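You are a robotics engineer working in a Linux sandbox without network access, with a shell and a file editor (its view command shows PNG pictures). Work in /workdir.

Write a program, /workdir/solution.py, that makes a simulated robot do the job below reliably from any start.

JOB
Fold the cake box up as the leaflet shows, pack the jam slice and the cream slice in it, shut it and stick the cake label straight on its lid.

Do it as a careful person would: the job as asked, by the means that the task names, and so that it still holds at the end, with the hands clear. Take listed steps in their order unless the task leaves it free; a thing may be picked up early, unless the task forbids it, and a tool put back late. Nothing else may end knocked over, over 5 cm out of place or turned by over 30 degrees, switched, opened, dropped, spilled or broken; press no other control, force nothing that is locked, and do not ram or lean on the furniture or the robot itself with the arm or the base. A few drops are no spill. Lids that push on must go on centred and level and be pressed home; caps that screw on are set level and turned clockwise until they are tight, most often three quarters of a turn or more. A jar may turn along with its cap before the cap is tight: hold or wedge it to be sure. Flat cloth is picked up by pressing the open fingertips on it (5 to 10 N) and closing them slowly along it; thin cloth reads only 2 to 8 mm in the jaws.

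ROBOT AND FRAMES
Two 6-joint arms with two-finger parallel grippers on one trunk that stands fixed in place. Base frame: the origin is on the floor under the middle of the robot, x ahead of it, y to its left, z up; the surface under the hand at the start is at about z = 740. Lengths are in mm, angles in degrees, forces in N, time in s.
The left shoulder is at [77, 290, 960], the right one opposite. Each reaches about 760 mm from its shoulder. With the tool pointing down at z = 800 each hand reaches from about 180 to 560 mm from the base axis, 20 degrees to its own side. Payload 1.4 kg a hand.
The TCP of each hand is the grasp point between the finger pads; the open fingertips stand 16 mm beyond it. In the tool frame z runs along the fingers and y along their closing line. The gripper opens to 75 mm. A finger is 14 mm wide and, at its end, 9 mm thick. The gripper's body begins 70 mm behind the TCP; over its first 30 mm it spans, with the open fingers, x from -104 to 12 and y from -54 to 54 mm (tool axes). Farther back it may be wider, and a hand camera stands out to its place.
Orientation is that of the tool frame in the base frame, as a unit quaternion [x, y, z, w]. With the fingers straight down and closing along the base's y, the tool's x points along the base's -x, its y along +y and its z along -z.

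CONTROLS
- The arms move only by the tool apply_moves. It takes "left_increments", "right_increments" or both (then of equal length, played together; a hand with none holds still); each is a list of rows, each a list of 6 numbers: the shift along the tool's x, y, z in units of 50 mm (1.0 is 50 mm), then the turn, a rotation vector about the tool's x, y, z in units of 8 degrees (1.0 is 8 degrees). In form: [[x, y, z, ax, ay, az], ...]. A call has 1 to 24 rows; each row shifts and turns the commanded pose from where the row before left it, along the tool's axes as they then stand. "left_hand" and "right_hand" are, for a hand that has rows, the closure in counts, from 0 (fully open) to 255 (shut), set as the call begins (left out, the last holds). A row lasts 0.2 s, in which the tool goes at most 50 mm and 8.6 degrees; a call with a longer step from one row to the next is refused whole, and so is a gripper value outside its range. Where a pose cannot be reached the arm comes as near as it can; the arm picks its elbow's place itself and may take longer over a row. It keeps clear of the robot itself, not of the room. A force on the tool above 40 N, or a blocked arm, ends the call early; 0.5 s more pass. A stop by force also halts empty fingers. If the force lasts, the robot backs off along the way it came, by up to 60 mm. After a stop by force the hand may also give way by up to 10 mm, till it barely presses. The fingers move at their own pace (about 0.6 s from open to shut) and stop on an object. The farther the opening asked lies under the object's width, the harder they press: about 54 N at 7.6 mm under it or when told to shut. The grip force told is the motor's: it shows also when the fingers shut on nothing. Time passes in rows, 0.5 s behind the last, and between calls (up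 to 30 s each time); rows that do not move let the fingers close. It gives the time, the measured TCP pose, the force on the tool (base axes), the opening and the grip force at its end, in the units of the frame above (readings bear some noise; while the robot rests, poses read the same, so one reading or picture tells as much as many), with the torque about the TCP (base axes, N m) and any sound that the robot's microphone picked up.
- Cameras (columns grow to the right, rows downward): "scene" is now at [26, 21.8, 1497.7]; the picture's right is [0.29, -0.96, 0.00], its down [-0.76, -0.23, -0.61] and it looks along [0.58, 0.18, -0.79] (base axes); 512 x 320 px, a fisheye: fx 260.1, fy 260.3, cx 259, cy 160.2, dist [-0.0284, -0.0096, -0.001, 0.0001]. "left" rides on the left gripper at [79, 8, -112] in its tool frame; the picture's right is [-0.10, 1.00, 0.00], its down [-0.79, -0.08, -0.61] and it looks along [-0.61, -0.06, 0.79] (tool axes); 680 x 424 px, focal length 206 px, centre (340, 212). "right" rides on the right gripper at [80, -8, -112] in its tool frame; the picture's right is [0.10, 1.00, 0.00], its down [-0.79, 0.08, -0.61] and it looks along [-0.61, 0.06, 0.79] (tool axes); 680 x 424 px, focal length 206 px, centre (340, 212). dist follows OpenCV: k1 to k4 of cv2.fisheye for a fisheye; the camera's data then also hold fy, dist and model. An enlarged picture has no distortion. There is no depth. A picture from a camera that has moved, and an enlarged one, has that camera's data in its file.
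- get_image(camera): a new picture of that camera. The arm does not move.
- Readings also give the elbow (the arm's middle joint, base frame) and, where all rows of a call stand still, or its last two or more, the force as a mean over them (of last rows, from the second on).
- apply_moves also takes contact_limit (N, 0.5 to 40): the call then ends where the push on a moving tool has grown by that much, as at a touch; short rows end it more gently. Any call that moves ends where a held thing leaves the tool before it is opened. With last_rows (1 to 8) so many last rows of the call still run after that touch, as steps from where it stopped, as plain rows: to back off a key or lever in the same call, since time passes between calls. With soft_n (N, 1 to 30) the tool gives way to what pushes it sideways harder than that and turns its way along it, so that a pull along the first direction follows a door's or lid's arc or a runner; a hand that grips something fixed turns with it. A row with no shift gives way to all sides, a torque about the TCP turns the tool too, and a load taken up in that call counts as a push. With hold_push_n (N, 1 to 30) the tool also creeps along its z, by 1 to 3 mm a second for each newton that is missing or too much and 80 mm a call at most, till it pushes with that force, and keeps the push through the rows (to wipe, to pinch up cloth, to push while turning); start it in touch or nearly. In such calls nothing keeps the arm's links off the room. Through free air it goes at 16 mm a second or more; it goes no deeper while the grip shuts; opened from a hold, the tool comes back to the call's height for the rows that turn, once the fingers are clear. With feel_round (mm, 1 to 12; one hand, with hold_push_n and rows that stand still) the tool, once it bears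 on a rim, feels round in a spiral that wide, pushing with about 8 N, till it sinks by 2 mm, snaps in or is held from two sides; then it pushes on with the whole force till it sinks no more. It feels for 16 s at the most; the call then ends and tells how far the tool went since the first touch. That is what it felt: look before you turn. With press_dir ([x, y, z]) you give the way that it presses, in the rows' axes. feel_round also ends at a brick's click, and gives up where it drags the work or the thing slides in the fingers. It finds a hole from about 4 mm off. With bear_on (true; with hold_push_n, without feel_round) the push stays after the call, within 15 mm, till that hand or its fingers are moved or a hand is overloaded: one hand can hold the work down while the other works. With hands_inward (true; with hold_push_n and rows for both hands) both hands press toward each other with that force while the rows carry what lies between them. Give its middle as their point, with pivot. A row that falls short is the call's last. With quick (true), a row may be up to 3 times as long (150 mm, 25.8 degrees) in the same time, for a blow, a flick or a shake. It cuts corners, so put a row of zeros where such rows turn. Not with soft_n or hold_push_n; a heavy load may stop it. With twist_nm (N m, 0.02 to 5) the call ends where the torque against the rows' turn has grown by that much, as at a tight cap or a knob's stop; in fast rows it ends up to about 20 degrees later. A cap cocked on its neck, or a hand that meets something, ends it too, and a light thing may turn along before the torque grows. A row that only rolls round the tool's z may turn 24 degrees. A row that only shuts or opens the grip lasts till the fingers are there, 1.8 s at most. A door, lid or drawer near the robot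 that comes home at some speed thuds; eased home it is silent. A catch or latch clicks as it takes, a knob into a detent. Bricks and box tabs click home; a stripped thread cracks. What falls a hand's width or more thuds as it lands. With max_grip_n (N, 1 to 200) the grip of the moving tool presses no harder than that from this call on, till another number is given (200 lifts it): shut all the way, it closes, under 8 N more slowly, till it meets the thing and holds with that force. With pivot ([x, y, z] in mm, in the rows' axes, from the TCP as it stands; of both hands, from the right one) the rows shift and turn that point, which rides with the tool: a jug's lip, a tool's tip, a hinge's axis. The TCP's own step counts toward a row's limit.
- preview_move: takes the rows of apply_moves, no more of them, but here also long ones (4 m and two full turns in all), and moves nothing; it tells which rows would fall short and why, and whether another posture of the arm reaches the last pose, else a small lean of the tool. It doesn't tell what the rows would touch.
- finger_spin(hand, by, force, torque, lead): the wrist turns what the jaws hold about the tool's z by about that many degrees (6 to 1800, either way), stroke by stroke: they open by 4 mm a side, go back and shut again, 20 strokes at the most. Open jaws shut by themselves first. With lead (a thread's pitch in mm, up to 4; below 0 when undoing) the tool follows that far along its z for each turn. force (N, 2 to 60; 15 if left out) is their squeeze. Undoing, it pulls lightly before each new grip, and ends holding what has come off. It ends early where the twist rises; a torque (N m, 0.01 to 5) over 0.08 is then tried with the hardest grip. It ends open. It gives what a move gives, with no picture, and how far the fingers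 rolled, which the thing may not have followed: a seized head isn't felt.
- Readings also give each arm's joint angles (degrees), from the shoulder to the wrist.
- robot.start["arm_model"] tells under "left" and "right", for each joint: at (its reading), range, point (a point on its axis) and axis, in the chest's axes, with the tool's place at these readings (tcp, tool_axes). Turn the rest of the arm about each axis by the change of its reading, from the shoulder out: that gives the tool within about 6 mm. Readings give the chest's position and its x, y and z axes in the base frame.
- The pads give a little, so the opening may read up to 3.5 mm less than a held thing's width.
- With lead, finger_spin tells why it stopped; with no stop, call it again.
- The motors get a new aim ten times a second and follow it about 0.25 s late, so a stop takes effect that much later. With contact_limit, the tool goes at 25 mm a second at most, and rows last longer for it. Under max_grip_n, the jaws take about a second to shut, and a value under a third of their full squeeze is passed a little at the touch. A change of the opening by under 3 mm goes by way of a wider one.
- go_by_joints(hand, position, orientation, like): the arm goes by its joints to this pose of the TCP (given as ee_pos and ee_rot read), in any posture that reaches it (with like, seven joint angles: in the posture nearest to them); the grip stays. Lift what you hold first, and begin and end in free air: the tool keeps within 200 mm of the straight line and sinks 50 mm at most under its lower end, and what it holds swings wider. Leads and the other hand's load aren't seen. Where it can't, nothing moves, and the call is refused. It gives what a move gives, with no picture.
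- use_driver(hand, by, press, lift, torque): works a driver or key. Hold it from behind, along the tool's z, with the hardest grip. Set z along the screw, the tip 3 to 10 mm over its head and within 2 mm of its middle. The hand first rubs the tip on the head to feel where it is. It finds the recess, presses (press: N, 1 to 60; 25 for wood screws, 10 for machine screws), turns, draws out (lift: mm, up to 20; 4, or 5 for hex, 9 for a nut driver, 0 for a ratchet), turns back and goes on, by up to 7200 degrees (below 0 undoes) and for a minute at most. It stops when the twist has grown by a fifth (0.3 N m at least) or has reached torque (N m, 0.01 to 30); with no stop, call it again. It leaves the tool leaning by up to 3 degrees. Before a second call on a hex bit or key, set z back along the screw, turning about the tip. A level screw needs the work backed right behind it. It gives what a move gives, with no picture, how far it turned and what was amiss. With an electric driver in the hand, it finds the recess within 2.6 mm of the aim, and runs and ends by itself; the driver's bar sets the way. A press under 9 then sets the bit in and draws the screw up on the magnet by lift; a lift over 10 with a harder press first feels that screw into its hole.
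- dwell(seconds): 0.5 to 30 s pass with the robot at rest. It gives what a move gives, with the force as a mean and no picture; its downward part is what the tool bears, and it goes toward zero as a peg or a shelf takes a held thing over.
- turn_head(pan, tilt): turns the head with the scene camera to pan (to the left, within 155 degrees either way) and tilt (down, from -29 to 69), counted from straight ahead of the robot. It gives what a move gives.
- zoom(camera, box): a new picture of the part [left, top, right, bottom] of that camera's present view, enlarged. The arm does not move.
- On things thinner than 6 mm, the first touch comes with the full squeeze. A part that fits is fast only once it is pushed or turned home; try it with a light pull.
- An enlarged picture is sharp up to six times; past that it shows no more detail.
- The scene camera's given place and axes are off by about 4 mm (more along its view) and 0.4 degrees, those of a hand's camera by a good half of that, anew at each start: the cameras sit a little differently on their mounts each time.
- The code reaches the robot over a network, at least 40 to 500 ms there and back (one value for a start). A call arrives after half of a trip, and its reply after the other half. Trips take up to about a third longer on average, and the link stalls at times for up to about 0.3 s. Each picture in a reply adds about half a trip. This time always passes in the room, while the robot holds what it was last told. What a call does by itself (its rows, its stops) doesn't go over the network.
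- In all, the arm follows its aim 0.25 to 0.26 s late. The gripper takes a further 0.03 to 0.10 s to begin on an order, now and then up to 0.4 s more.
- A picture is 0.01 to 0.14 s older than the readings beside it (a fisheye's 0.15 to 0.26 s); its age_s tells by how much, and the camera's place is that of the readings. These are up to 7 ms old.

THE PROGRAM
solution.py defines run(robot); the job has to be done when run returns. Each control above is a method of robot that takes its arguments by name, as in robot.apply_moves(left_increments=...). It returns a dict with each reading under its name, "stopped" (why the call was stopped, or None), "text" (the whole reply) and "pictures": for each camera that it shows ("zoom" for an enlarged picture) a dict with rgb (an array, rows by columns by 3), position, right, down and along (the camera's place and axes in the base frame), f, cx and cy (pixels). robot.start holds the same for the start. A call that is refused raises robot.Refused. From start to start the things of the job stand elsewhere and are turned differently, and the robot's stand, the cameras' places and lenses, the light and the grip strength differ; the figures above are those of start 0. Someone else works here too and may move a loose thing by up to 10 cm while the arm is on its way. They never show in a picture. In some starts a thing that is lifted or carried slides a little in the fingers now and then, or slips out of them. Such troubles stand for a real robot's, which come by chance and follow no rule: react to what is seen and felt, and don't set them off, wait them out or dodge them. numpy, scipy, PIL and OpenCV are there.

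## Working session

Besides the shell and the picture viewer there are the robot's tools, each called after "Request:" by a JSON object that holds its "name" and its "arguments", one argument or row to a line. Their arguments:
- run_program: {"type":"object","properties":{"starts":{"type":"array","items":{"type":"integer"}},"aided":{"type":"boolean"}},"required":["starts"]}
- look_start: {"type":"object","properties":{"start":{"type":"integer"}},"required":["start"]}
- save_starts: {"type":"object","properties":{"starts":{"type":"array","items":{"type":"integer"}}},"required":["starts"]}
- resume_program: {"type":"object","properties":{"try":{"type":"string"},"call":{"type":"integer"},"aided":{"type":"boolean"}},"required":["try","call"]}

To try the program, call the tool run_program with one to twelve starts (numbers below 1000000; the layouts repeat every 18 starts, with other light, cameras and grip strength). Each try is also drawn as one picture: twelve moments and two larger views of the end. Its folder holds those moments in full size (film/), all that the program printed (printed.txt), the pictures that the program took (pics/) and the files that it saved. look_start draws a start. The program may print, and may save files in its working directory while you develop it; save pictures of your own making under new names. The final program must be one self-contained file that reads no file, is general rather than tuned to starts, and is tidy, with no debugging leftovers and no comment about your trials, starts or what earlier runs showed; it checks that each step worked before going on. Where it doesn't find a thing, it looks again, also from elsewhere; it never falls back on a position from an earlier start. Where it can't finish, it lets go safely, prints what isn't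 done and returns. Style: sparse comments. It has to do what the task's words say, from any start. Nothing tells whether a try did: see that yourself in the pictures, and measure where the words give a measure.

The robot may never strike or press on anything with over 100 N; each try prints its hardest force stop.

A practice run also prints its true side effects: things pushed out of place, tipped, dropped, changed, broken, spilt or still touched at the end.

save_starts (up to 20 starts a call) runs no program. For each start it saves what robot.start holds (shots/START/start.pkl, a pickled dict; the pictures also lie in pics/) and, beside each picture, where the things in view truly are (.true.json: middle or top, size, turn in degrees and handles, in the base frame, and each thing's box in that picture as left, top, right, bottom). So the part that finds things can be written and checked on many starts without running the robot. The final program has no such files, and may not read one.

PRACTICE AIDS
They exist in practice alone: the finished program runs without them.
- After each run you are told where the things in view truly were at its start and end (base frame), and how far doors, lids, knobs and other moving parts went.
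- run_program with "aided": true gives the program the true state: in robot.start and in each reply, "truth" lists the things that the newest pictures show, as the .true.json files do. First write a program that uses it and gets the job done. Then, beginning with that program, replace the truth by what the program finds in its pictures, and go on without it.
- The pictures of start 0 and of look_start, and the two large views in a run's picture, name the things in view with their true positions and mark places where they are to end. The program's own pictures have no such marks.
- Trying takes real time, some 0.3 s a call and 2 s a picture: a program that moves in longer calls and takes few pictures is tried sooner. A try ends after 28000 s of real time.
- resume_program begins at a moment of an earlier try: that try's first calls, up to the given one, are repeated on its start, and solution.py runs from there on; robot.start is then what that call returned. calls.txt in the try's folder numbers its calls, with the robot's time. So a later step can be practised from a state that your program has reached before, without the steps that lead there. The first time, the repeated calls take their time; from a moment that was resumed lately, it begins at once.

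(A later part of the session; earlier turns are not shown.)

Request:
{"name": "run_program", "arguments": {
  "starts": [0,5,7,10,14,2],
  "aided": true
}}

```text
start 0: the program ran to its end; ended at 588 s after 380 calls; force stops 1, the hardest at 40 N; side effects: none; picture: runs/075_start0/film.png
truly, at the start (base frame, mm): cake box middle [426.0, -38.0, 741.0], turned -120.0 degrees; jam slice middle [343.0, 174.0, 753.0], turned -146.0 degrees; cake box inside top [430.0, -40.0, 742.0], turned -120.0 degrees; cream slice middle [386.0, 272.0, 753.0], turned -6.0 degrees; cake label middle [473.0, -425.0, 815.0], turned -106.0 degrees; cake box right wall top middle [357.0, -160.0, 741.0], turned to -0.0 degrees (shut 90.0, open 0.0); cake box right inner wall middle [343.0, -184.0, 741.0], turned to -0.0 degrees (shut 90.0, open 0.0); cake box right outer wall middle [371.0, -135.0, 741.0], turned to -0.0 degrees (shut 90.0, open 0.0); cake box right back ear middle [436.0, -162.0, 741.0], turned to 0.0 degrees (shut 90.0, open 0.0); cake box right front ear middle [314.0, -93.0, 741.0], turned to -0.0 degrees (shut 90.0, open 0.0); cake box left front ear middle [416.0, 86.0, 741.0], turned to -0.0 degrees (shut 90.0, open 0.0); cake box front wall middle [364.0, -2.0, 741.0], turned to 0.0 degrees (shut 90.0, open 0.0); cake box right lid wing middle [504.0, -193.0, 741.0], turned to 0.0 degrees (shut 90.0, open 0.0); cake box back wall middle [489.0, -73.0, 741.0], turned to -0.0 degrees (shut 90.0, open 0.0); cake box left outer wall middle [481.0, 60.0, 741.0], turned to -0.0 degrees (shut 90.0, open 0.0); cake box left wall top middle [495.0, 84.0, 741.0], turned to -0.0 degrees (shut 90.0, open 0.0)
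truly, at the end (base frame, mm): cake box middle [359.0, -90.0, 741.0], turned -88.0 degrees; jam slice middle [423.0, 379.0, 753.0], turned -179.0 degrees; cake box inside top [363.0, -90.0, 742.0], turned -88.0 degrees; cream slice middle [509.0, 323.0, 753.0], turned 0.0 degrees; cake label middle [473.0, -425.0, 815.0], turned -106.0 degrees; cake box right wall top middle [362.0, -174.0, 793.0], turned to 88.4 degrees (shut 90.0, open 0.0); cake box right front ear middle [334.0, -175.0, 767.0], turned to 89.3 degrees (shut 90.0, open 0.0); cake box right outer wall middle [362.0, -176.0, 767.0], turned to 89.4 degrees (shut 90.0, open 0.0); cake box right inner wall middle [362.0, -171.0, 768.0], turned to 90.8 degrees (shut 90.0, open 0.0); cake box right back ear middle [399.0, -173.0, 771.0], turned to 89.1 degrees (shut 90.0, open 0.0); cake box right lid wing middle [472.0, -169.0, 811.0], turned to 75.6 degrees (shut 90.0, open 0.0); cake box front wall middle [311.0, -92.0, 767.0], turned to 85.2 degrees (shut 90.0, open 0.0); cake box back wall middle [415.0, -88.0, 765.0], turned to 67.7 degrees (shut 90.0, open 0.0); cake box left inner wall middle [354.0, 53.0, 774.0], turned to 78.0 degrees (shut 90.0, open 0.0); cake box lid middle [470.0, -86.0, 793.0], turned to -63.1 degrees (shut 90.0, open 0.0); cake box left wall top middle [354.0, 49.0, 749.0], turned to 0.5 degrees (shut 90.0, open 0.0)
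truly, parts that move: cake box right wall top turns from 90 (shut) to 0 (open) degrees: -0 at the start, -0 to 154.5 on the way, 88.4 at the end; cake box right inner wall turns from 90 (shut) to 0 (open) degrees: -0 at the start, -7.9 to 106.7 on the way, 90.8 at the end; cake box right outer wall turns from 90 (shut) to 0 (open) degrees: -0 at the start, -0.3 to 89.7 on the way, 89.4 at the end; cake box right back ear turns from 90 (shut) to 0 (open) degrees: 0 at the start, -34 to 147.9 on the way, 89.1 at the end; cake box right front ear turns from 90 (shut) to 0 (open) degrees: -0 at the start, -46.9 to 149.2 on the way, 89.3 at the end; cake box left front ear turns from 90 (shut) to 0 (open) degrees: -0 at the start, -46.9 to 143.9 on the way, 73.4 at the end; cake box front wall turns from 90 (shut) to 0 (open) degrees: 0 at the start, 0 to 155.8 on the way, 85.2 at the end; cake box right lid wing turns from 90 (shut) to 0 (open) degrees: 0 at the start, 0 to 169.3 on the way, 75.6 at the end
380 RuntimeError('low=8.200999999999999') main:653 rest:659 need:516

start 5: the program ran to its end; ended at 338 s after 215 calls; force stops 0; side effects: bx box left inner is still touched; picture: runs/075_start5/film.png
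truly, at the start (base frame, mm): cake box middle [320.0, -40.0, 741.0], turned -117.0 degrees; jam slice middle [238.0, 159.0, 753.0], turned -88.0 degrees; cake box inside top [323.0, -42.0, 742.0], turned -117.0 degrees; cream slice middle [375.0, 386.0, 753.0], turned 69.0 degrees; cake label middle [353.0, -340.0, 815.0], turned -98.0 degrees; cake box left inner wall middle [397.0, 109.0, 741.0], turned to -0.0 degrees (shut 90.0, open 0.0); cake box left wall top middle [384.0, 85.0, 741.0], turned to -0.0 degrees (shut 90.0, open 0.0); cake box left front ear middle [305.0, 84.0, 741.0], turned to -0.0 degrees (shut 90.0, open 0.0); cake box left outer wall middle [371.0, 60.0, 741.0], turned to -0.0 degrees (shut 90.0, open 0.0); cake box right back ear middle [335.0, -164.0, 741.0], turned to 0.0 degrees (shut 90.0, open 0.0); cake box right outer wall middle [269.0, -139.0, 741.0], turned to -0.0 degrees (shut 90.0, open 0.0); cake box right wall top middle [256.0, -165.0, 741.0], turned to -0.0 degrees (shut 90.0, open 0.0); cake box left back ear middle [430.0, 20.0, 741.0], turned to 0.0 degrees (shut 90.0, open 0.0); cake box right inner wall middle [243.0, -189.0, 741.0], turned to -0.0 degrees (shut 90.0, open 0.0); cake box back wall middle [384.0, -73.0, 741.0], turned to -0.0 degrees (shut 90.0, open 0.0); cake box right lid wing middle [403.0, -192.0, 741.0], turned to 0.0 degrees (shut 90.0, open 0.0)
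truly, at the end (base frame, mm): cake box middle [313.0, -9.0, 742.0], turned -90.0 degrees; jam slice middle [470.0, 332.0, 753.0], turned 1.0 degrees; cake box inside top [317.0, -9.0, 743.0], turned -90.0 degrees; cream slice middle [375.0, 386.0, 753.0], turned 69.0 degrees; cake box left inner wall middle [312.0, 139.0, 769.0], turned to 11.8 degrees (shut 90.0, open 0.0); cake box left wall top middle [312.0, 130.0, 743.0], turned to 60.5 degrees (shut 90.0, open 0.0); cake box left outer wall middle [312.0, 103.0, 741.0], turned to -1.0 degrees (shut 90.0, open 0.0); cake box left front ear middle [254.0, 91.0, 765.0], turned to -30.3 degrees (shut 90.0, open 0.0); cake box right front ear middle [255.0, -110.0, 765.0], turned to -30.2 degrees (shut 90.0, open 0.0); cake box left back ear middle [372.0, 93.0, 763.0], turned to -19.2 degrees (shut 90.0, open 0.0); cake box right inner wall middle [313.0, -149.0, 773.0], turned to 9.9 degrees (shut 90.0, open 0.0); cake box front wall middle [264.0, -9.0, 767.0], turned to 85.3 degrees (shut 90.0, open 0.0); cake box right outer wall middle [313.0, -121.0, 742.0], turned to 0.7 degrees (shut 90.0, open 0.0); cake box right wall top middle [313.0, -148.0, 745.0], turned to 76.7 degrees (shut 90.0, open 0.0); cake box left lid wing middle [419.0, 70.0, 815.0], turned to 87.4 degrees (shut 90.0, open 0.0); cake box right back ear middle [373.0, -111.0, 763.0], turned to -19.0 degrees (shut 90.0, open 0.0)
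truly, parts that move: cake box left inner wall turns from 90 (shut) to 0 (open) degrees: -0 at the start, -0 to 29.8 on the way, 11.8 at the end; cake box left wall top turns from 90 (shut) to 0 (open) degrees: -0 at the start, -0 to 139.3 on the way, 60.5 at the end; cake box left front ear turns from 90 (shut) to 0 (open) degrees: -0 at the start, -45.3 to 0.1 on the way, -30.3 at the end; cake box left outer wall turns from 90 (shut) to 0 (open) degrees: -0 at the start, -1 to 0.1 on the way, -1 at the end; cake box right back ear turns from 90 (shut) to 0 (open) degrees: 0 at the start, -43.1 to 0.3 on the way, -19 at the end; cake box right outer wall turns from 90 (shut) to 0 (open) degrees: -0 at the start, -0 to 1.1 on the way, 0.7 at the end; cake box right wall top turns from 90 (shut) to 0 (open) degrees: -0 at the start, -0 to 149.1 on the way, 76.7 at the end; cake box left back ear turns from 90 (shut) to 0 (open) degrees: 0 at the start, -43.1 to 0.5 on the way, -19.2 at the end
215 RuntimeError('cut short') main:653 rest:656 ear:466 go:378

start 7: the program ran to its end; ended at 476 s after 311 calls; force stops 0; side effects: bx box is still touched; bx box right side is still touched; bx box right inner is still touched; picture: runs/075_start7/film.png
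truly, at the start (base frame, mm): cake box middle [379.0, -127.0, 741.0], turned 55.0 degrees; jam slice middle [387.0, 147.0, 753.0], turned -86.0 degrees; cake box inside top [376.0, -125.0, 742.0], turned 55.0 degrees; cream slice middle [286.0, 151.0, 753.0], turned -1.0 degrees; cake label middle [322.0, -426.0, 815.0], turned -68.0 degrees; cake box left wall top middle [299.0, -242.0, 741.0], turned to -0.0 degrees (shut 90.0, open 0.0); cake box left inner wall middle [283.0, -264.0, 741.0], turned to 0.0 degrees (shut 90.0, open 0.0); cake box right lid wing middle [317.0, 35.0, 741.0], turned to 0.0 degrees (shut 90.0, open 0.0); cake box left outer wall middle [315.0, -219.0, 741.0], turned to -0.0 degrees (shut 90.0, open 0.0); cake box left front ear middle [378.0, -252.0, 741.0], turned to -0.0 degrees (shut 90.0, open 0.0); cake box tuck flap middle [207.0, -6.0, 741.0], turned to -0.0 degrees (shut 90.0, open 0.0); cake box lid middle [262.0, -45.0, 741.0], turned to -0.0 degrees (shut 90.0, open 0.0); cake box left back ear middle [263.0, -171.0, 741.0], turned to 0.0 degrees (shut 90.0, open 0.0); cake box right back ear middle [381.0, -2.0, 741.0], turned to 0.0 degrees (shut 90.0, open 0.0); label feeder middle [367.0, -408.0, 777.0], turned -68.0 degrees; cake box back wall middle [320.0, -86.0, 741.0], turned to -0.0 degrees (shut 90.0, open 0.0)
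truly, at the end (base frame, mm): cake box middle [362.0, -17.0, 741.0], turned -91.0 degrees; jam slice middle [503.0, 335.0, 753.0], turned 0.0 degrees; cake box inside top [366.0, -17.0, 742.0], turned -91.0 degrees; cream slice middle [397.0, 360.0, 753.0], turned 0.0 degrees; cake box right inner wall middle [361.0, -83.0, 775.0], turned to 62.0 degrees (shut 90.0, open 0.0); cake box right outer wall middle [361.0, -104.0, 767.0], turned to 88.7 degrees (shut 90.0, open 0.0); cake box right front ear middle [329.0, -100.0, 769.0], turned to 89.8 degrees (shut 90.0, open 0.0); cake box right wall top middle [361.0, -102.0, 794.0], turned to 79.0 degrees (shut 90.0, open 0.0); cake box right back ear middle [397.0, -102.0, 771.0], turned to 88.9 degrees (shut 90.0, open 0.0); cake box left back ear middle [400.0, 70.0, 770.0], turned to 76.0 degrees (shut 90.0, open 0.0); cake box left front ear middle [331.0, 72.0, 769.0], turned to 75.1 degrees (shut 90.0, open 0.0); cake box left inner wall middle [364.0, 131.0, 769.0], turned to 8.3 degrees (shut 90.0, open 0.0); cake box front wall middle [311.0, -17.0, 766.0], turned to 78.0 degrees (shut 90.0, open 0.0); cake box left outer wall middle [364.0, 95.0, 741.0], turned to 0.4 degrees (shut 90.0, open 0.0); cake box back wall middle [417.0, -18.0, 765.0], turned to 69.4 degrees (shut 90.0, open 0.0); cake box left wall top middle [364.0, 122.0, 744.0], turned to 61.5 degrees (shut 90.0, open 0.0)
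truly, parts that move: cake box left wall top turns from 90 (shut) to 0 (open) degrees: -0 at the start, -0 to 143.2 on the way, 61.5 at the end; cake box left inner wall turns from 90 (shut) to 0 (open) degrees: 0 at the start, 0 to 22.7 on the way, 8.3 at the end; cake box right lid wing turns from 90 (shut) to 0 (open) degrees: 0 at the start, 0 to 165.4 on the way, 76.5 at the end; cake box left outer wall turns from 90 (shut) to 0 (open) degrees: -0 at the start, -4.3 to 0.6 on the way, 0.4 at the end; cake box left front ear turns from 90 (shut) to 0 (open) degrees: -0 at the start, -47.7 to 146.9 on the way, 75.1 at the end; cake box tuck flap turns from 90 (shut) to 0 (open) degrees: -0 at the start, -0 to 121.2 on the way, 45.8 at the end; cake box lid turns from 90 (shut) to 0 (open) degrees: -0 at the start, -120.4 to 7.6 on the way, -65.2 at the end; cake box left back ear turns from 90 (shut) to 0 (open) degrees: 0 at the start, -34.4 to 145.8 on the way, 76 at the end
311 RuntimeError('cut short') main:653 rest:658 side:494 ears_down:476

start 10: the program ran to its end; ended at 109 s after 72 calls; force stops 0; side effects: none; picture: runs/075_start10/film.png
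truly, at the start (base frame, mm): cake box middle [427.0, -31.0, 741.0], turned -57.0 degrees; jam slice middle [444.0, 286.0, 753.0], turned -169.0 degrees; cake box inside top [430.0, -29.0, 742.0], turned -57.0 degrees; cream slice middle [578.0, 171.0, 755.0], turned -43.0 degrees; cake label middle [336.0, -307.0, 815.0], turned -120.0 degrees; cake box right front ear middle [424.0, -156.0, 741.0], turned to -0.0 degrees (shut 90.0, open 0.0); cake box front wall middle [367.0, -70.0, 741.0], turned to -0.0 degrees (shut 90.0, open 0.0); label feeder middle [378.0, -331.0, 777.0], turned -120.0 degrees; cake box right outer wall middle [488.0, -125.0, 741.0], turned to -0.0 degrees (shut 90.0, open 0.0); cake box right wall top middle [503.0, -149.0, 741.0], turned to -0.0 degrees (shut 90.0, open 0.0); cake box right inner wall middle [518.0, -172.0, 741.0], turned to -0.0 degrees (shut 90.0, open 0.0); cake box left front ear middle [312.0, 17.0, 741.0], turned to -0.0 degrees (shut 90.0, open 0.0); cake box right back ear middle [542.0, -80.0, 741.0], turned to 0.0 degrees (shut 90.0, open 0.0); cake box back wall middle [488.0, 8.0, 741.0], turned to -0.0 degrees (shut 90.0, open 0.0); cake box left outer wall middle [366.0, 63.0, 741.0], turned to 0.0 degrees (shut 90.0, open 0.0); cake box left wall top middle [351.0, 87.0, 741.0], turned to -0.0 degrees (shut 90.0, open 0.0)
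truly, at the end (base frame, mm): cake box middle [427.0, -31.0, 741.0], turned -57.0 degrees; jam slice middle [401.0, 382.0, 753.0], turned -180.0 degrees; cake box inside top [430.0, -29.0, 742.0], turned -57.0 degrees; cream slice middle [496.0, 339.0, 753.0], turned 1.0 degrees; cake label middle [336.0, -307.0, 815.0], turned -120.0 degrees; label feeder middle [378.0, -331.0, 777.0], turned -120.0 degrees; cake box left inner wall middle [347.0, 93.0, 769.0], turned to 37.1 degrees (shut 90.0, open 0.0); cake box right front ear middle [424.0, -156.0, 741.0], turned to -0.0 degrees (shut 90.0, open 0.0); cake box left wall top middle [351.0, 86.0, 743.0], turned to 39.7 degrees (shut 90.0, open 0.0); cake box front wall middle [367.0, -70.0, 741.0], turned to 0.1 degrees (shut 90.0, open 0.0); cake box left outer wall middle [366.0, 63.0, 741.0], turned to 0.0 degrees (shut 90.0, open 0.0); cake box left back ear middle [430.0, 93.0, 741.0], turned to 0.0 degrees (shut 90.0, open 0.0); cake box right wall top middle [503.0, -149.0, 741.0], turned to -0.0 degrees (shut 90.0, open 0.0); cake box right inner wall middle [518.0, -173.0, 741.0], turned to -0.0 degrees (shut 90.0, open 0.0); cake box right outer wall middle [488.0, -125.0, 741.0], turned to 0.0 degrees (shut 90.0, open 0.0); cake box left lid wing middle [496.0, 128.0, 741.0], turned to 0.0 degrees (shut 90.0, open 0.0)
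truly, parts that move: cake box right front ear turns from 90 (shut) to 0 (open) degrees: -0 at the start, -0 to -0 on the way, -0 at the end; cake box front wall turns from 90 (shut) to 0 (open) degrees: -0 at the start, -0 to 0.1 on the way, 0.1 at the end; cake box right outer wall turns from 90 (shut) to 0 (open) degrees: -0 at the start, -0 to -0 on the way, 0 at the end; cake box right wall top turns from 90 (shut) to 0 (open) degrees: -0 at the start, -0 to -0 on the way, -0 at the end; cake box right inner wall turns from 90 (shut) to 0 (open) degrees: -0 at the start, -0 to -0 on the way, -0 at the end; cake box left front ear turns from 90 (shut) to 0 (open) degrees: -0 at the start, -0 to 0.1 on the way, 0.1 at the end; cake box right back ear turns from 90 (shut) to 0 (open) degrees: 0 at the start, 0 to 0 on the way, -0 at the end; cake box back wall turns from 90 (shut) to 0 (open) degrees: -0 at the start, -0 to -0 on the way, 0 at the end
72 RuntimeError('lwt=39.7') main:653 prepare:647 need:516

start 14: the program ran to its end; ended at 128 s after 72 calls; force stops 0; side effects: none; picture: runs/075_start14/film.png
truly, at the start (base frame, mm): cake box middle [442.0, 21.0, 741.0], turned -96.0 degrees; jam slice middle [642.0, 169.0, 753.0], turned 116.0 degrees; cake box inside top [446.0, 21.0, 742.0], turned -96.0 degrees; cream slice middle [507.0, 240.0, 755.0], turned -115.0 degrees; cake label middle [553.0, -289.0, 815.0], turned -89.0 degrees; cake box right front ear middle [362.0, -74.0, 741.0], turned to -0.0 degrees (shut 90.0, open 0.0); cake box left front ear middle [383.0, 131.0, 741.0], turned to -0.0 degrees (shut 90.0, open 0.0); cake box left wall top middle [456.0, 161.0, 741.0], turned to -0.0 degrees (shut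 90.0, open 0.0); cake box left inner wall middle [459.0, 188.0, 741.0], turned to -0.0 degrees (shut 90.0, open 0.0); cake box left outer wall middle [454.0, 133.0, 741.0], turned to -0.0 degrees (shut 90.0, open 0.0); cake box right outer wall middle [430.0, -90.0, 741.0], turned to -0.0 degrees (shut 90.0, open 0.0); cake box right wall top middle [428.0, -118.0, 741.0], turned to -0.0 degrees (shut 90.0, open 0.0); cake box right inner wall middle [425.0, -146.0, 741.0], turned to -0.0 degrees (shut 90.0, open 0.0); cake box front wall middle [371.0, 29.0, 741.0], turned to -0.0 degrees (shut 90.0, open 0.0); cake box left back ear middle [522.0, 116.0, 741.0], turned to 0.0 degrees (shut 90.0, open 0.0); cake box right back ear middle [501.0, -89.0, 741.0], turned to 0.0 degrees (shut 90.0, open 0.0)
truly, at the end (base frame, mm): cake box middle [442.0, 22.0, 741.0], turned -96.0 degrees; jam slice middle [476.0, 385.0, 753.0], turned 180.0 degrees; cake box inside top [446.0, 22.0, 742.0], turned -96.0 degrees; cream slice middle [372.0, 371.0, 753.0], turned 0.0 degrees; cake label middle [553.0, -289.0, 815.0], turned -89.0 degrees; cake box left inner wall middle [457.0, 166.0, 767.0], turned to 75.2 degrees (shut 90.0, open 0.0); cake box left front ear middle [383.0, 132.0, 741.0], turned to 0.1 degrees (shut 90.0, open 0.0); cake box right inner wall middle [425.0, -145.0, 741.0], turned to -0.0 degrees (shut 90.0, open 0.0); cake box left wall top middle [457.0, 161.0, 741.0], turned to 8.7 degrees (shut 90.0, open 0.0); cake box right wall top middle [428.0, -118.0, 741.0], turned to -0.0 degrees (shut 90.0, open 0.0); cake box left outer wall middle [454.0, 133.0, 741.0], turned to -0.0 degrees (shut 90.0, open 0.0); cake box right front ear middle [362.0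, -73.0, 741.0], turned to -0.0 degrees (shut 90.0, open 0.0); cake box right outer wall middle [431.0, -89.0, 741.0], turned to 0.0 degrees (shut 90.0, open 0.0); cake box front wall middle [371.0, 29.0, 741.0], turned to 0.0 degrees (shut 90.0, open 0.0); cake box right back ear middle [501.0, -88.0, 741.0], turned to 0.0 degrees (shut 90.0, open 0.0); cake box left back ear middle [523.0, 117.0, 741.0], turned to 0.1 degrees (shut 90.0, open 0.0)
truly, parts that move: cake box right front ear turns from 90 (shut) to 0 (open) degrees: -0 at the start, -0 to -0 on the way, -0 at the end; cake box left front ear turns from 90 (shut) to 0 (open) degrees: -0 at the start, -0 to 0.1 on the way, 0.1 at the end; cake box left wall top turns from 90 (shut) to 0 (open) degrees: -0 at the start, -0 to 23.4 on the way, 8.7 at the end; cake box left inner wall turns from 90 (shut) to 0 (open) degrees: -0 at the start, -0 to 145 on the way, 75.2 at the end; cake box left outer wall turns from 90 (shut) to 0 (open) degrees: -0 at the start, -0 to -0 on the way, -0 at the end; cake box right outer wall turns from 90 (shut) to 0 (open) degrees: -0 at the start, -0 to -0 on the way, 0 at the end; cake box right wall top turns from 90 (shut) to 0 (open) degrees: -0 at the start, -0 to -0 on the way, -0 at the end; cake box right inner wall turns from 90 (shut) to 0 (open) degrees: -0 at the start, -0 to -0 on the way, -0 at the end
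72 RuntimeError('lwt=8.7') main:653 prepare:647 need:516

start 2: the program ran to its end; ended at 516 s after 331 calls; force stops 0; side effects: none; picture: runs/075_start2/film.png
truly, at the start (base frame, mm): cake box middle [313.0, -47.0, 741.0], turned -83.0 degrees; jam slice middle [420.0, 278.0, 753.0], turned -59.0 degrees; cake box inside top [317.0, -47.0, 742.0], turned -83.0 degrees; cream slice middle [436.0, 150.0, 753.0], turned 60.0 degrees; cake label middle [436.0, -386.0, 815.0], turned -119.0 degrees; cake box left inner wall middle [293.0, 120.0, 741.0], turned to -0.0 degrees (shut 90.0, open 0.0); cake box left wall top middle [297.0, 92.0, 741.0], turned to -0.0 degrees (shut 90.0, open 0.0); cake box left outer wall middle [300.0, 64.0, 741.0], turned to -0.0 degrees (shut 90.0, open 0.0); cake box left back ear middle [371.0, 64.0, 741.0], turned to 0.0 degrees (shut 90.0, open 0.0); cake box left front ear middle [231.0, 47.0, 741.0], turned to -0.0 degrees (shut 90.0, open 0.0); cake box right outer wall middle [327.0, -158.0, 741.0], turned to -0.0 degrees (shut 90.0, open 0.0); cake box left lid wing middle [445.0, 66.0, 741.0], turned to 0.0 degrees (shut 90.0, open 0.0); cake box right front ear middle [256.0, -158.0, 741.0], turned to -0.0 degrees (shut 90.0, open 0.0); cake box right wall top middle [330.0, -186.0, 741.0], turned to -0.0 degrees (shut 90.0, open 0.0); cake box right back ear middle [395.0, -141.0, 741.0], turned to 0.0 degrees (shut 90.0, open 0.0); cake box front wall middle [242.0, -56.0, 741.0], turned to 0.0 degrees (shut 90.0, open 0.0)
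truly, at the end (base frame, mm): cake box middle [339.0, -4.0, 765.0], turned -91.0 degrees; jam slice middle [398.0, 329.0, 753.0], turned 0.0 degrees; cake box inside top [343.0, -4.0, 763.0], turned -91.0 degrees; cream slice middle [506.0, 328.0, 753.0], turned 180.0 degrees; cake label middle [436.0, -386.0, 815.0], turned -119.0 degrees; cake box left inner wall middle [356.0, 145.0, 789.0], turned to 21.5 degrees (shut 90.0, open 0.0); cake box right wall top middle [359.0, -124.0, 801.0], turned to 30.9 degrees (shut 90.0, open 0.0); cake box left wall top middle [342.0, 135.0, 767.0], turned to 48.9 degrees (shut 90.0, open 0.0); cake box right inner wall middle [366.0, -101.0, 811.0], turned to 77.0 degrees (shut 90.0, open 0.0); cake box right front ear middle [326.0, -91.0, 803.0], turned to 79.5 degrees (shut 90.0, open 0.0); cake box right outer wall middle [348.0, -107.0, 782.0], turned to 49.5 degrees (shut 90.0, open 0.0); cake box left front ear middle [328.0, 84.0, 803.0], turned to 76.1 degrees (shut 90.0, open 0.0); cake box left outer wall middle [341.0, 108.0, 765.0], turned to 0.8 degrees (shut 90.0, open 0.0); cake box right back ear middle [383.0, -93.0, 771.0], turned to 76.5 degrees (shut 90.0, open 0.0); label feeder middle [478.0, -409.0, 777.0], turned -119.0 degrees; cake box left back ear middle [387.0, 89.0, 769.0], turned to 59.0 degrees (shut 90.0, open 0.0)
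truly, parts that move: cake box left inner wall turns from 90 (shut) to 0 (open) degrees: -0 at the start, -0 to 48.6 on the way, 21.5 at the end; cake box left wall top turns from 90 (shut) to 0 (open) degrees: -0 at the start, -0 to 124.1 on the way, 48.9 at the end; cake box left outer wall turns from 90 (shut) to 0 (open) degrees: -0 at the start, -0.3 to 11.5 on the way, 0.8 at the end; cake box left back ear turns from 90 (shut) to 0 (open) degrees: 0 at the start, -38.1 to 144.9 on the way, 59 at the end; cake box left front ear turns from 90 (shut) to 0 (open) degrees: -0 at the start, -66.3 to 148 on the way, 76.1 at the end; cake box right outer wall turns from 90 (shut) to 0 (open) degrees: -0 at the start, -3.7 to 90.5 on the way, 49.5 at the end; cake box left lid wing turns from 90 (shut) to 0 (open) degrees: 0 at the start, 0 to 162.9 on the way, 79.4 at the end; cake box right front ear turns from 90 (shut) to 0 (open) degrees: -0 at the start, -66.3 to 145.8 on the way, 79.5 at the end
331 RuntimeError('row=49.5') main:653 rest:658 need:516
```

```bash
cd /workdir && cat dev/lib2.py dev/card.py
```

```text
import numpy as np, cv2, time, pickle, re
from scipy.spatial.transform import Rotation as Rot
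np.set_printoptions(precision=1, suppress=True, linewidth=200)
RESUME=None
HANDS=('left','right')
def V(*a): return np.array(a,float)
def norm(v): return float(np.sqrt(np.dot(v,v)))
def unit(v):
    v=np.asarray(v,float); return v/norm(v)
def cross(a,b): return np.array([a[1]*b[2]-a[2]*b[1],a[2]*b[0]-a[0]*b[2],a[0]*b[1]-a[1]*b[0]])
def expm(w): return cv2.Rodrigues(np.radians(np.asarray(w,float)))[0]
def logm(R): return np.degrees(Rot.from_matrix(R).as_rotvec())
def rot(axis,deg): return expm(unit(axis)*deg)
def sind(a): return np.sin(np.radians(a))
def cosd(a): return np.cos(np.radians(a))
X,Y,Z=np.eye(3)
DOWN=np.diag([-1.,1,-1])
def frame(z,x):
    z=unit(z); x=unit(np.asarray(x,float)-z*np.dot(x,z)); return np.column_stack([x,cross(z,x),z])
def tip(p,R,off=(0,0,16),F=None): return (np.asarray(p,float)-R@V(*off),R,F,off)
JP=V([60,300,919],[80,300,960],[80,300,1224],[325,300,1284],[364.5,300,1210],[325,300,1174.7])
JA=V([0,0,-1],[0,1,0],[0,1,0],[0,1,0],[1,0,0],[0,0,1])
Q0=V(0,0,90,90,90,0); QLO=V(-148,-88,2,-88,2,-118); QHI=V(173,118,175,88,178,118)
KP=V(80,80,80,10,10,10)
def fk(h,q):
    m=V(1,1 if h=='left' else -1,1); pts=np.vstack([JP,(281,300,1043.7)])*m; ax=JA*(m if h=='left' else -m); R=DOWN
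    for j in range(6):
        Q=expm(ax[j]*(q[j]-Q0[j])); o=pts[j].copy()
        pts[j:]=(pts[j:]-o)@Q.T+o; ax[j:]=ax[j:]@Q.T; R=Q@R
    p=pts[6]
    return p,R,np.vstack([np.cross(ax,p-pts[:6]).T,ax.T]),pts[:6]
def ik(h,p,R,q=None):
    """joint angles for a pose, whatever their stops, and by how far the arm is too short"""
    s=1 if h=='left' else -1; w=p+R@V(-44,0,-166.3)-(60,s*300,960); q1=np.degrees(np.arctan2(-s*w[1],w[0])); M=expm(Z*s*q1)@R@DOWN
    pitch=np.arctan2(M[0,2],M[2,2]); x=np.hypot(w[0],w[1])-20+74*np.sin(pitch); z=w[2]+74*np.cos(pitch); upper,fore=264,252.24
    bend=np.arccos(np.clip((x*x+z*z-upper**2-fore**2)/(2*upper*fore),-1,1)); q2=np.degrees(np.arctan2(x,z)-np.arctan2(fore*np.sin(bend),upper+fore*np.cos(bend))); q4=np.degrees(bend)+13.761
    return V(q1,q2,q4,np.degrees(pitch)-q2-q4+180,90-s*np.degrees(np.arcsin(np.clip(M[1,2],-1,1))),s*np.degrees(np.arctan2(M[1,0],M[1,1]))),max(np.hypot(x,z)-upper-fore,0)
def slack(h,p,R,q=None):
    q,e=ik(h,p,R)
    return min((q-QLO).min(),(QHI-q).min(),q[2]-30)-e
MID=V(20,40,90,50,90,0); GAIN=1-V(7,0,2.5,7,3.5,0)/1000; PLAY=V(.16,0,0,.06,.04,.03); HOME=V(0,45,85,50,90,0)
def arm_shift(h,error):
    """the joints' zero errors turn the tool but hardly move it at HOME; the shoulders sag a little"""
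    s=1 if h=='left' else -1; Q=expm((.41*s,-.22,0)); o=V(60,300*s,919)
    return o-Q@o+error[6:]+fk(h,HOME)[0]-fk(h,HOME+error[:6])[0],Q
def true_pose(h,q,error):
    t,Q=arm_shift(h,error); p,R=fk(h,MID+(q-MID)*GAIN+error[:6])[:2]
    return t+Q@p,Q@R
def on_deck(p,R):
    camera=p+R@V(79,0,-112)
    return camera[0]<194 and camera[2]<894
def joints(r,h): return np.delete(V(*r[h+'_joint angles']),2)
def proj(c,P):
    d=np.asarray(P,float)-c['position']; x,y,z=d@c['right'],d@c['down'],d@c['along']
    if c.get('model')=='fisheye':
        r=np.hypot(x,y)+1e-9; t=np.arctan2(r,z); k=c['dist']; td=t*(1+k[0]*t**2+k[1]*t**4+k[2]*t**6+k[3]*t**8)
        return np.stack([c['cx']+c['f']*td*x/r,c['cy']+c['fy']*td*y/r],-1)
    return np.stack([c['cx']+c['f']*x/z,c['cy']+c['f']*y/z],-1)
STD=('clock','left_','right_','chest','head pan','left joints','right joints')
class Bot:
    strict=True
    def __init__(s,robot):
        s.r=robot; s.last=s.reply=robot.start; s.n=0; s.log={}; s.mem={}; s.hist=[]; s.marks=[]
        s.off={h:np.zeros(9) for h in HANDS}
        s.cmd={h:s.read(h) for h in HANDS}; s.aim=dict(s.cmd)
        if RESUME:
            s.n,s.log=RESUME[0],pickle.loads(bytes.fromhex(RESUME[1])); s.cmd,s.aim,s.off,s.mem=pickle.loads(s.log[s.n])
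    def call(s,name,**kw):
        r=getattr(s.r,name)(**kw); s.n+=1
        if 'left_ee_pos' in r: s.last=r
        s.reply=r
        ex=[l for l in r['text'].split('\n') if not l.startswith(STD) and l!='taken' and 'times; it has' not in l]
        if 'commanded pose is now the measured' in r['text']: s.cmd={h:s.read(h) for h in HANDS}
        elif 'out of reach' in r['text']: s.cmd.update({h:s.read(h) for h in HANDS if h+'_increments' in kw})
        ex=[l[:200] for l in ex if not l.startswith('stops so far')]
        if ex: print(f'  [{s.n}]',ex)
        s.hist.append((s.n,name,kw,dict(s.cmd),{k:v for k,v in r.items() if k not in('pictures',)},{k:{a:b for a,b in v.items() if a!='rgb'} for k,v in r.get('pictures',{}).items()}))
        s.save()
        return r
    def dump(s):
        pickle.dump(s.hist,open('hist.pkl','wb')); pickle.dump((s.marks,s.off,s.mem),open('marks.pkl','wb')); pickle.dump(s.log,open('state.pkl','wb'))
    def save(s):
        s.log[s.n]=pickle.dumps((s.cmd,s.aim,s.off,{k:v for k,v in s.mem.items() if k!='head'}))
    def read(s,h):
        return np.array(s.last[h+'_ee_pos']),Rot.from_quat(s.last[h+'_ee_rot']).as_matrix()
    def q(s,h): return joints(s.last,h)
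    def command(s,h,p,R,F=None,off=(0,0,16)):
        """what to ask for so that the tool truly gets to p, R and pushes there with the force F"""
        t,Q=arm_shift(h,s.off[h]); q=ik(h,Q.T@(p-t),Q.T@R)[0]; q=MID+(q-s.off[h][:6]-MID)/GAIN
        if F is not None: q=q+np.degrees(fk(h,q)[2].T@np.r_[F,cross(R@V(*off),F)]/1000/KP)
        return fk(h,q)[:2]
    def angles_now(s,h):
        q=ik(h,*s.read(h))[0]
        return q-PLAY*np.tanh((ik(h,*s.cmd[h])[0]-q)/.3)
    def within_reach(s,h,p,R,F=None,off=(0,0,16)):
        """leans the tool toward the shoulder where the wrist would meet its stop"""
        point=p+R@V(*off); axis=cross((point-JP[0]*(1,1 if h=='left' else -1,1))*(1,1,0),Z)
        for lean in range(0,26,2):
            w=tip(point,rot(axis,lean)@R,off,F); q,e=ik(h,*w[:2],s.q(h))
            if q[3]-s.off[h][3]<83 and q[2]>28: break
        else: return p,R,F,off
        for _ in range(6):
            if on_deck(*w[:2]): w=tip(point,rot(Y,2)@w[1],off,F); lean+=2
        if lean and hasattr(type(s.r),'physical'): s.r.warn({h+' LEAN':(-lean,)})
        return w
    def pose(s,h): return true_pose(h,s.angles_now(h),s.off[h])
    def at(s,h,off=(0,0,16)):
        p,R=s.pose(h); return p+R@V(*off)
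    def path(s,left=None,right=None,step=48,turn=8.5,hold=0,raw=False,**kw):
        """way points per hand; a bare number among them sets the length of the rows from there on"""
        T={}; pace={}
        for h,way in zip(HANDS,(left,right)):
            for w in way or ():
                if np.isscalar(w): pace[len(T.get(h,()))]=w
                else: T.setdefault(h,[]).append(w)
        if not raw:
            T={h:[s.within_reach(h,*w) for w in t] for h,t in T.items()}
            if hasattr(type(s.r),'physical'): s.r.physical(s.aim,T,kw)
            for h,t in T.items(): s.aim[h]=t[-1]
            T={h:[s.command(h,*w) for w in t] for h,t in T.items()}
        poses={h:[s.cmd[h]] for h in T}
        for k in range(max(map(len,T.values()))):
            step=pace.get(k,step); legs={h:(*poses[h][-1],*t[min(k,len(t)-1)]) for h,t in T.items()}
            n=int(max(max(norm(p-p0)/step,norm(logm(R0.T@R))/turn) for p0,R0,p,R in legs.values()))+1
            for h,(p0,R0,p,R) in legs.items(): poses[h]+=[(p0+(p-p0)*i/n,R0@expm(logm(R0.T@R)*i/n)) for i in range(1,n+1)]
        poses={h:t+t[-1:]*hold for h,t in poses.items()}; N=len(poses[h])-1
        for i in range(0,N,24):
            part={h:t[i:i+25] for h,t in poses.items()}; s.cmd.update({h:t[-1] for h,t in part.items()}); before=dict(s.cmd)
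            r=s.call('apply_moves',**{h+'_increments':[[*map(float,R0.T@(p-p0)/50),*map(float,logm(R0.T@R)/8)] for (p0,R0),(p,R) in zip(t,t[1:])] for h,t in part.items()},**kw)
            if 'left the tool' in r['text']:
                done=i+int(re.search(r'row (\d+)',r['text'])[1])
                return s.path(**{h:poses[h][min(done,N):] if h in T else [before[h]] for h in HANDS},raw=True,**kw)
            if r['stopped'] or 'out of reach' in r['text']: raise RuntimeError('cut short')
        return s.last
    def move(s,left=None,right=None,**kw):
        return s.path(None if left is None else [left],None if right is None else [right],**kw)
    def still(s,hands,n=1,**kw):
        return s.call('apply_moves',**{h+'_increments':[[0.]*6]*n for h in hands},**kw)
    def grip(s,h,gap,n=1,**kw):
        return s.still([h],n,**{h+'_hand':int(round(np.clip(255*(1-gap/75),0,255)))},**kw)
    def settle(s,*hands,n=2,tol=.7):
        for _ in range(n):
            T={}
            for h in hands:
                p,R=s.pose(h); dp=s.aim[h][0]-p; w=logm(s.aim[h][1]@R.T)
                if norm(dp)>tol or norm(w)>tol: T[h]=(s.cmd[h][0]+dp,expm(w)@s.cmd[h][1])
            if not T: break
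            s.move(**T,raw=True)
    def expect(s,*touch,**A): s.mem.setdefault('A',{}).update(A); s.mem['touch']=touch
    def local(s,p): return s.mem['B'].T@(p-s.mem['O']) if 'O' in s.mem else p
    def show(s,tag='',hands=HANDS,off=(0,0,16)):
        for h in hands:
            p,R=s.read(h); pc,Rc=s.cmd[h]; B=s.mem.get('B',np.eye(3)); Rt=B.T@s.pose(h)[1]
            print(f'[{s.n}]',tag,h[0],s.local(s.at(h,off)),'lean',np.degrees(np.arctan2(-Rt[:2,2],-Rt[2,2])),'err',B.T@(p-pc),B.T@logm(R@Rc.T),'F',B.T@V(*s.last[h+'_force']),'q',np.round(s.q(h)).astype(int),'gap',s.last[h+'_finger_gap'],s.last[h+'_gripper_force'])
    def pic(s,cam): return s.call('get_image',camera=cam)['pictures'][cam]
    def zoom(s,cam,c,P,half):
        u,v=proj(c,P); H,W=c['rgb'].shape[:2]
        u=np.clip(u,half,W-half); v=np.clip(v,half,H-half)
        return s.call('zoom',camera=cam,box=[int(u-half),int(v-half),int(u+half),int(v+half)])['pictures']['zoom']
    def truth(s):
        return {t['name'].replace('cake box ',''):t for t in s.reply.get('truth',[])}
    def angles(s,tag=''):
        T=s.truth(); b=T.get('cake box',{})
        print(f'[{s.n}]',tag,b.get('centre'),b.get('yaw'),b.get('tilt'),{''.join(w[0] for w in n.split()):int(t['now']) for n,t in sorted(T.items()) if 'now' in t})
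def run(robot):
    import contextlib,traceback
    b=Bot(robot); err='done'
    with open('log.txt','w') as f,contextlib.redirect_stdout(f) if not hasattr(type(robot),'physical') else contextlib.nullcontext():
        try: main(b)
        except Exception as e:
            err=repr(e)[:100]+' '+' '.join(f'{t.name}:{t.lineno}' for t in traceback.extract_tb(e.__traceback__)[1:5]); print(traceback.format_exc())
        finally: b.dump()
    print(b.n,err)
def mirror(half): return half+[(-u,v) for u,v in half[::-1]]
def panel_table():
    notch=[(10.5*sind(a),-98+10.5*cosd(a)) for a in(0,45,90)]
    corner=[(51.3+22*cosd(a),212.1+22*sind(a)) for a in(0,30,60,90)]
    ear=[(83.3,48.6),(121,48.6),(125.2,53),(125.2,81),(100,95.5),(83.3,97)]
    wing=[(77.3,100.5),(84,101.6),(90.7,104.1),(100.7,111.6),(121.4,138.3),(121.4,167.8),(77.3,182.6)]
    T={'base':(None,None,None,mirror([(85.6,-46),(85.6,46)])),
       'fw':('base',(0,-46),(0,-1),mirror(notch+[(83.3,-98),(83.3,-46)])),
       'bw':('base',(0,46),(0,1),mirror([(83.3,46),(83.3,98)])),
       'l':('bw',(0,98),(0,1),mirror([(77.3,98),(77.3,187.6)])),
       'tf':('l',(0,187.6),(0,1),mirror([(73.3,187.6)]+corner))}
    for n,s in(('r',1),('l',-1)):
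        for name,parent,u,poly in(('fe','fw',83.3,[(u,-v) for u,v in ear]),('be','bw',83.3,ear),('lw','l',77.3,wing),
                ('ow','base',85.6,[(85.6,-47),(137.9,-47),(137.9,47),(85.6,47)]),
                ('wt',n+'ow',137.9,[(137.9,-44.2),(142.6,-44),(142.6,44),(137.9,44.2)]),
                ('iw',n+'wt',142.6,[(142.6,-44),(193.3,-41.2),(193.3,41.2),(142.6,44)])):
            T[n+name]=(parent,(s*u,0),(s,0),[(s*a,c) for a,c in poly])
    return T
PANELS=panel_table()
def fold(A):
    """turn and shift of every panel in the box's frame, for the hinge angles A"""
    F={}
    for name,(parent,at,out,_) in PANELS.items():
        if parent is None: F[name]=(np.eye(3),Z*.75); continue
        R,t=F[parent]; Q=expm(V(out[1],-out[0],0)*A.get(name,0)); h=V(*at,0); F[name]=(R@Q,t+R@(h-Q@h))
    return F
```

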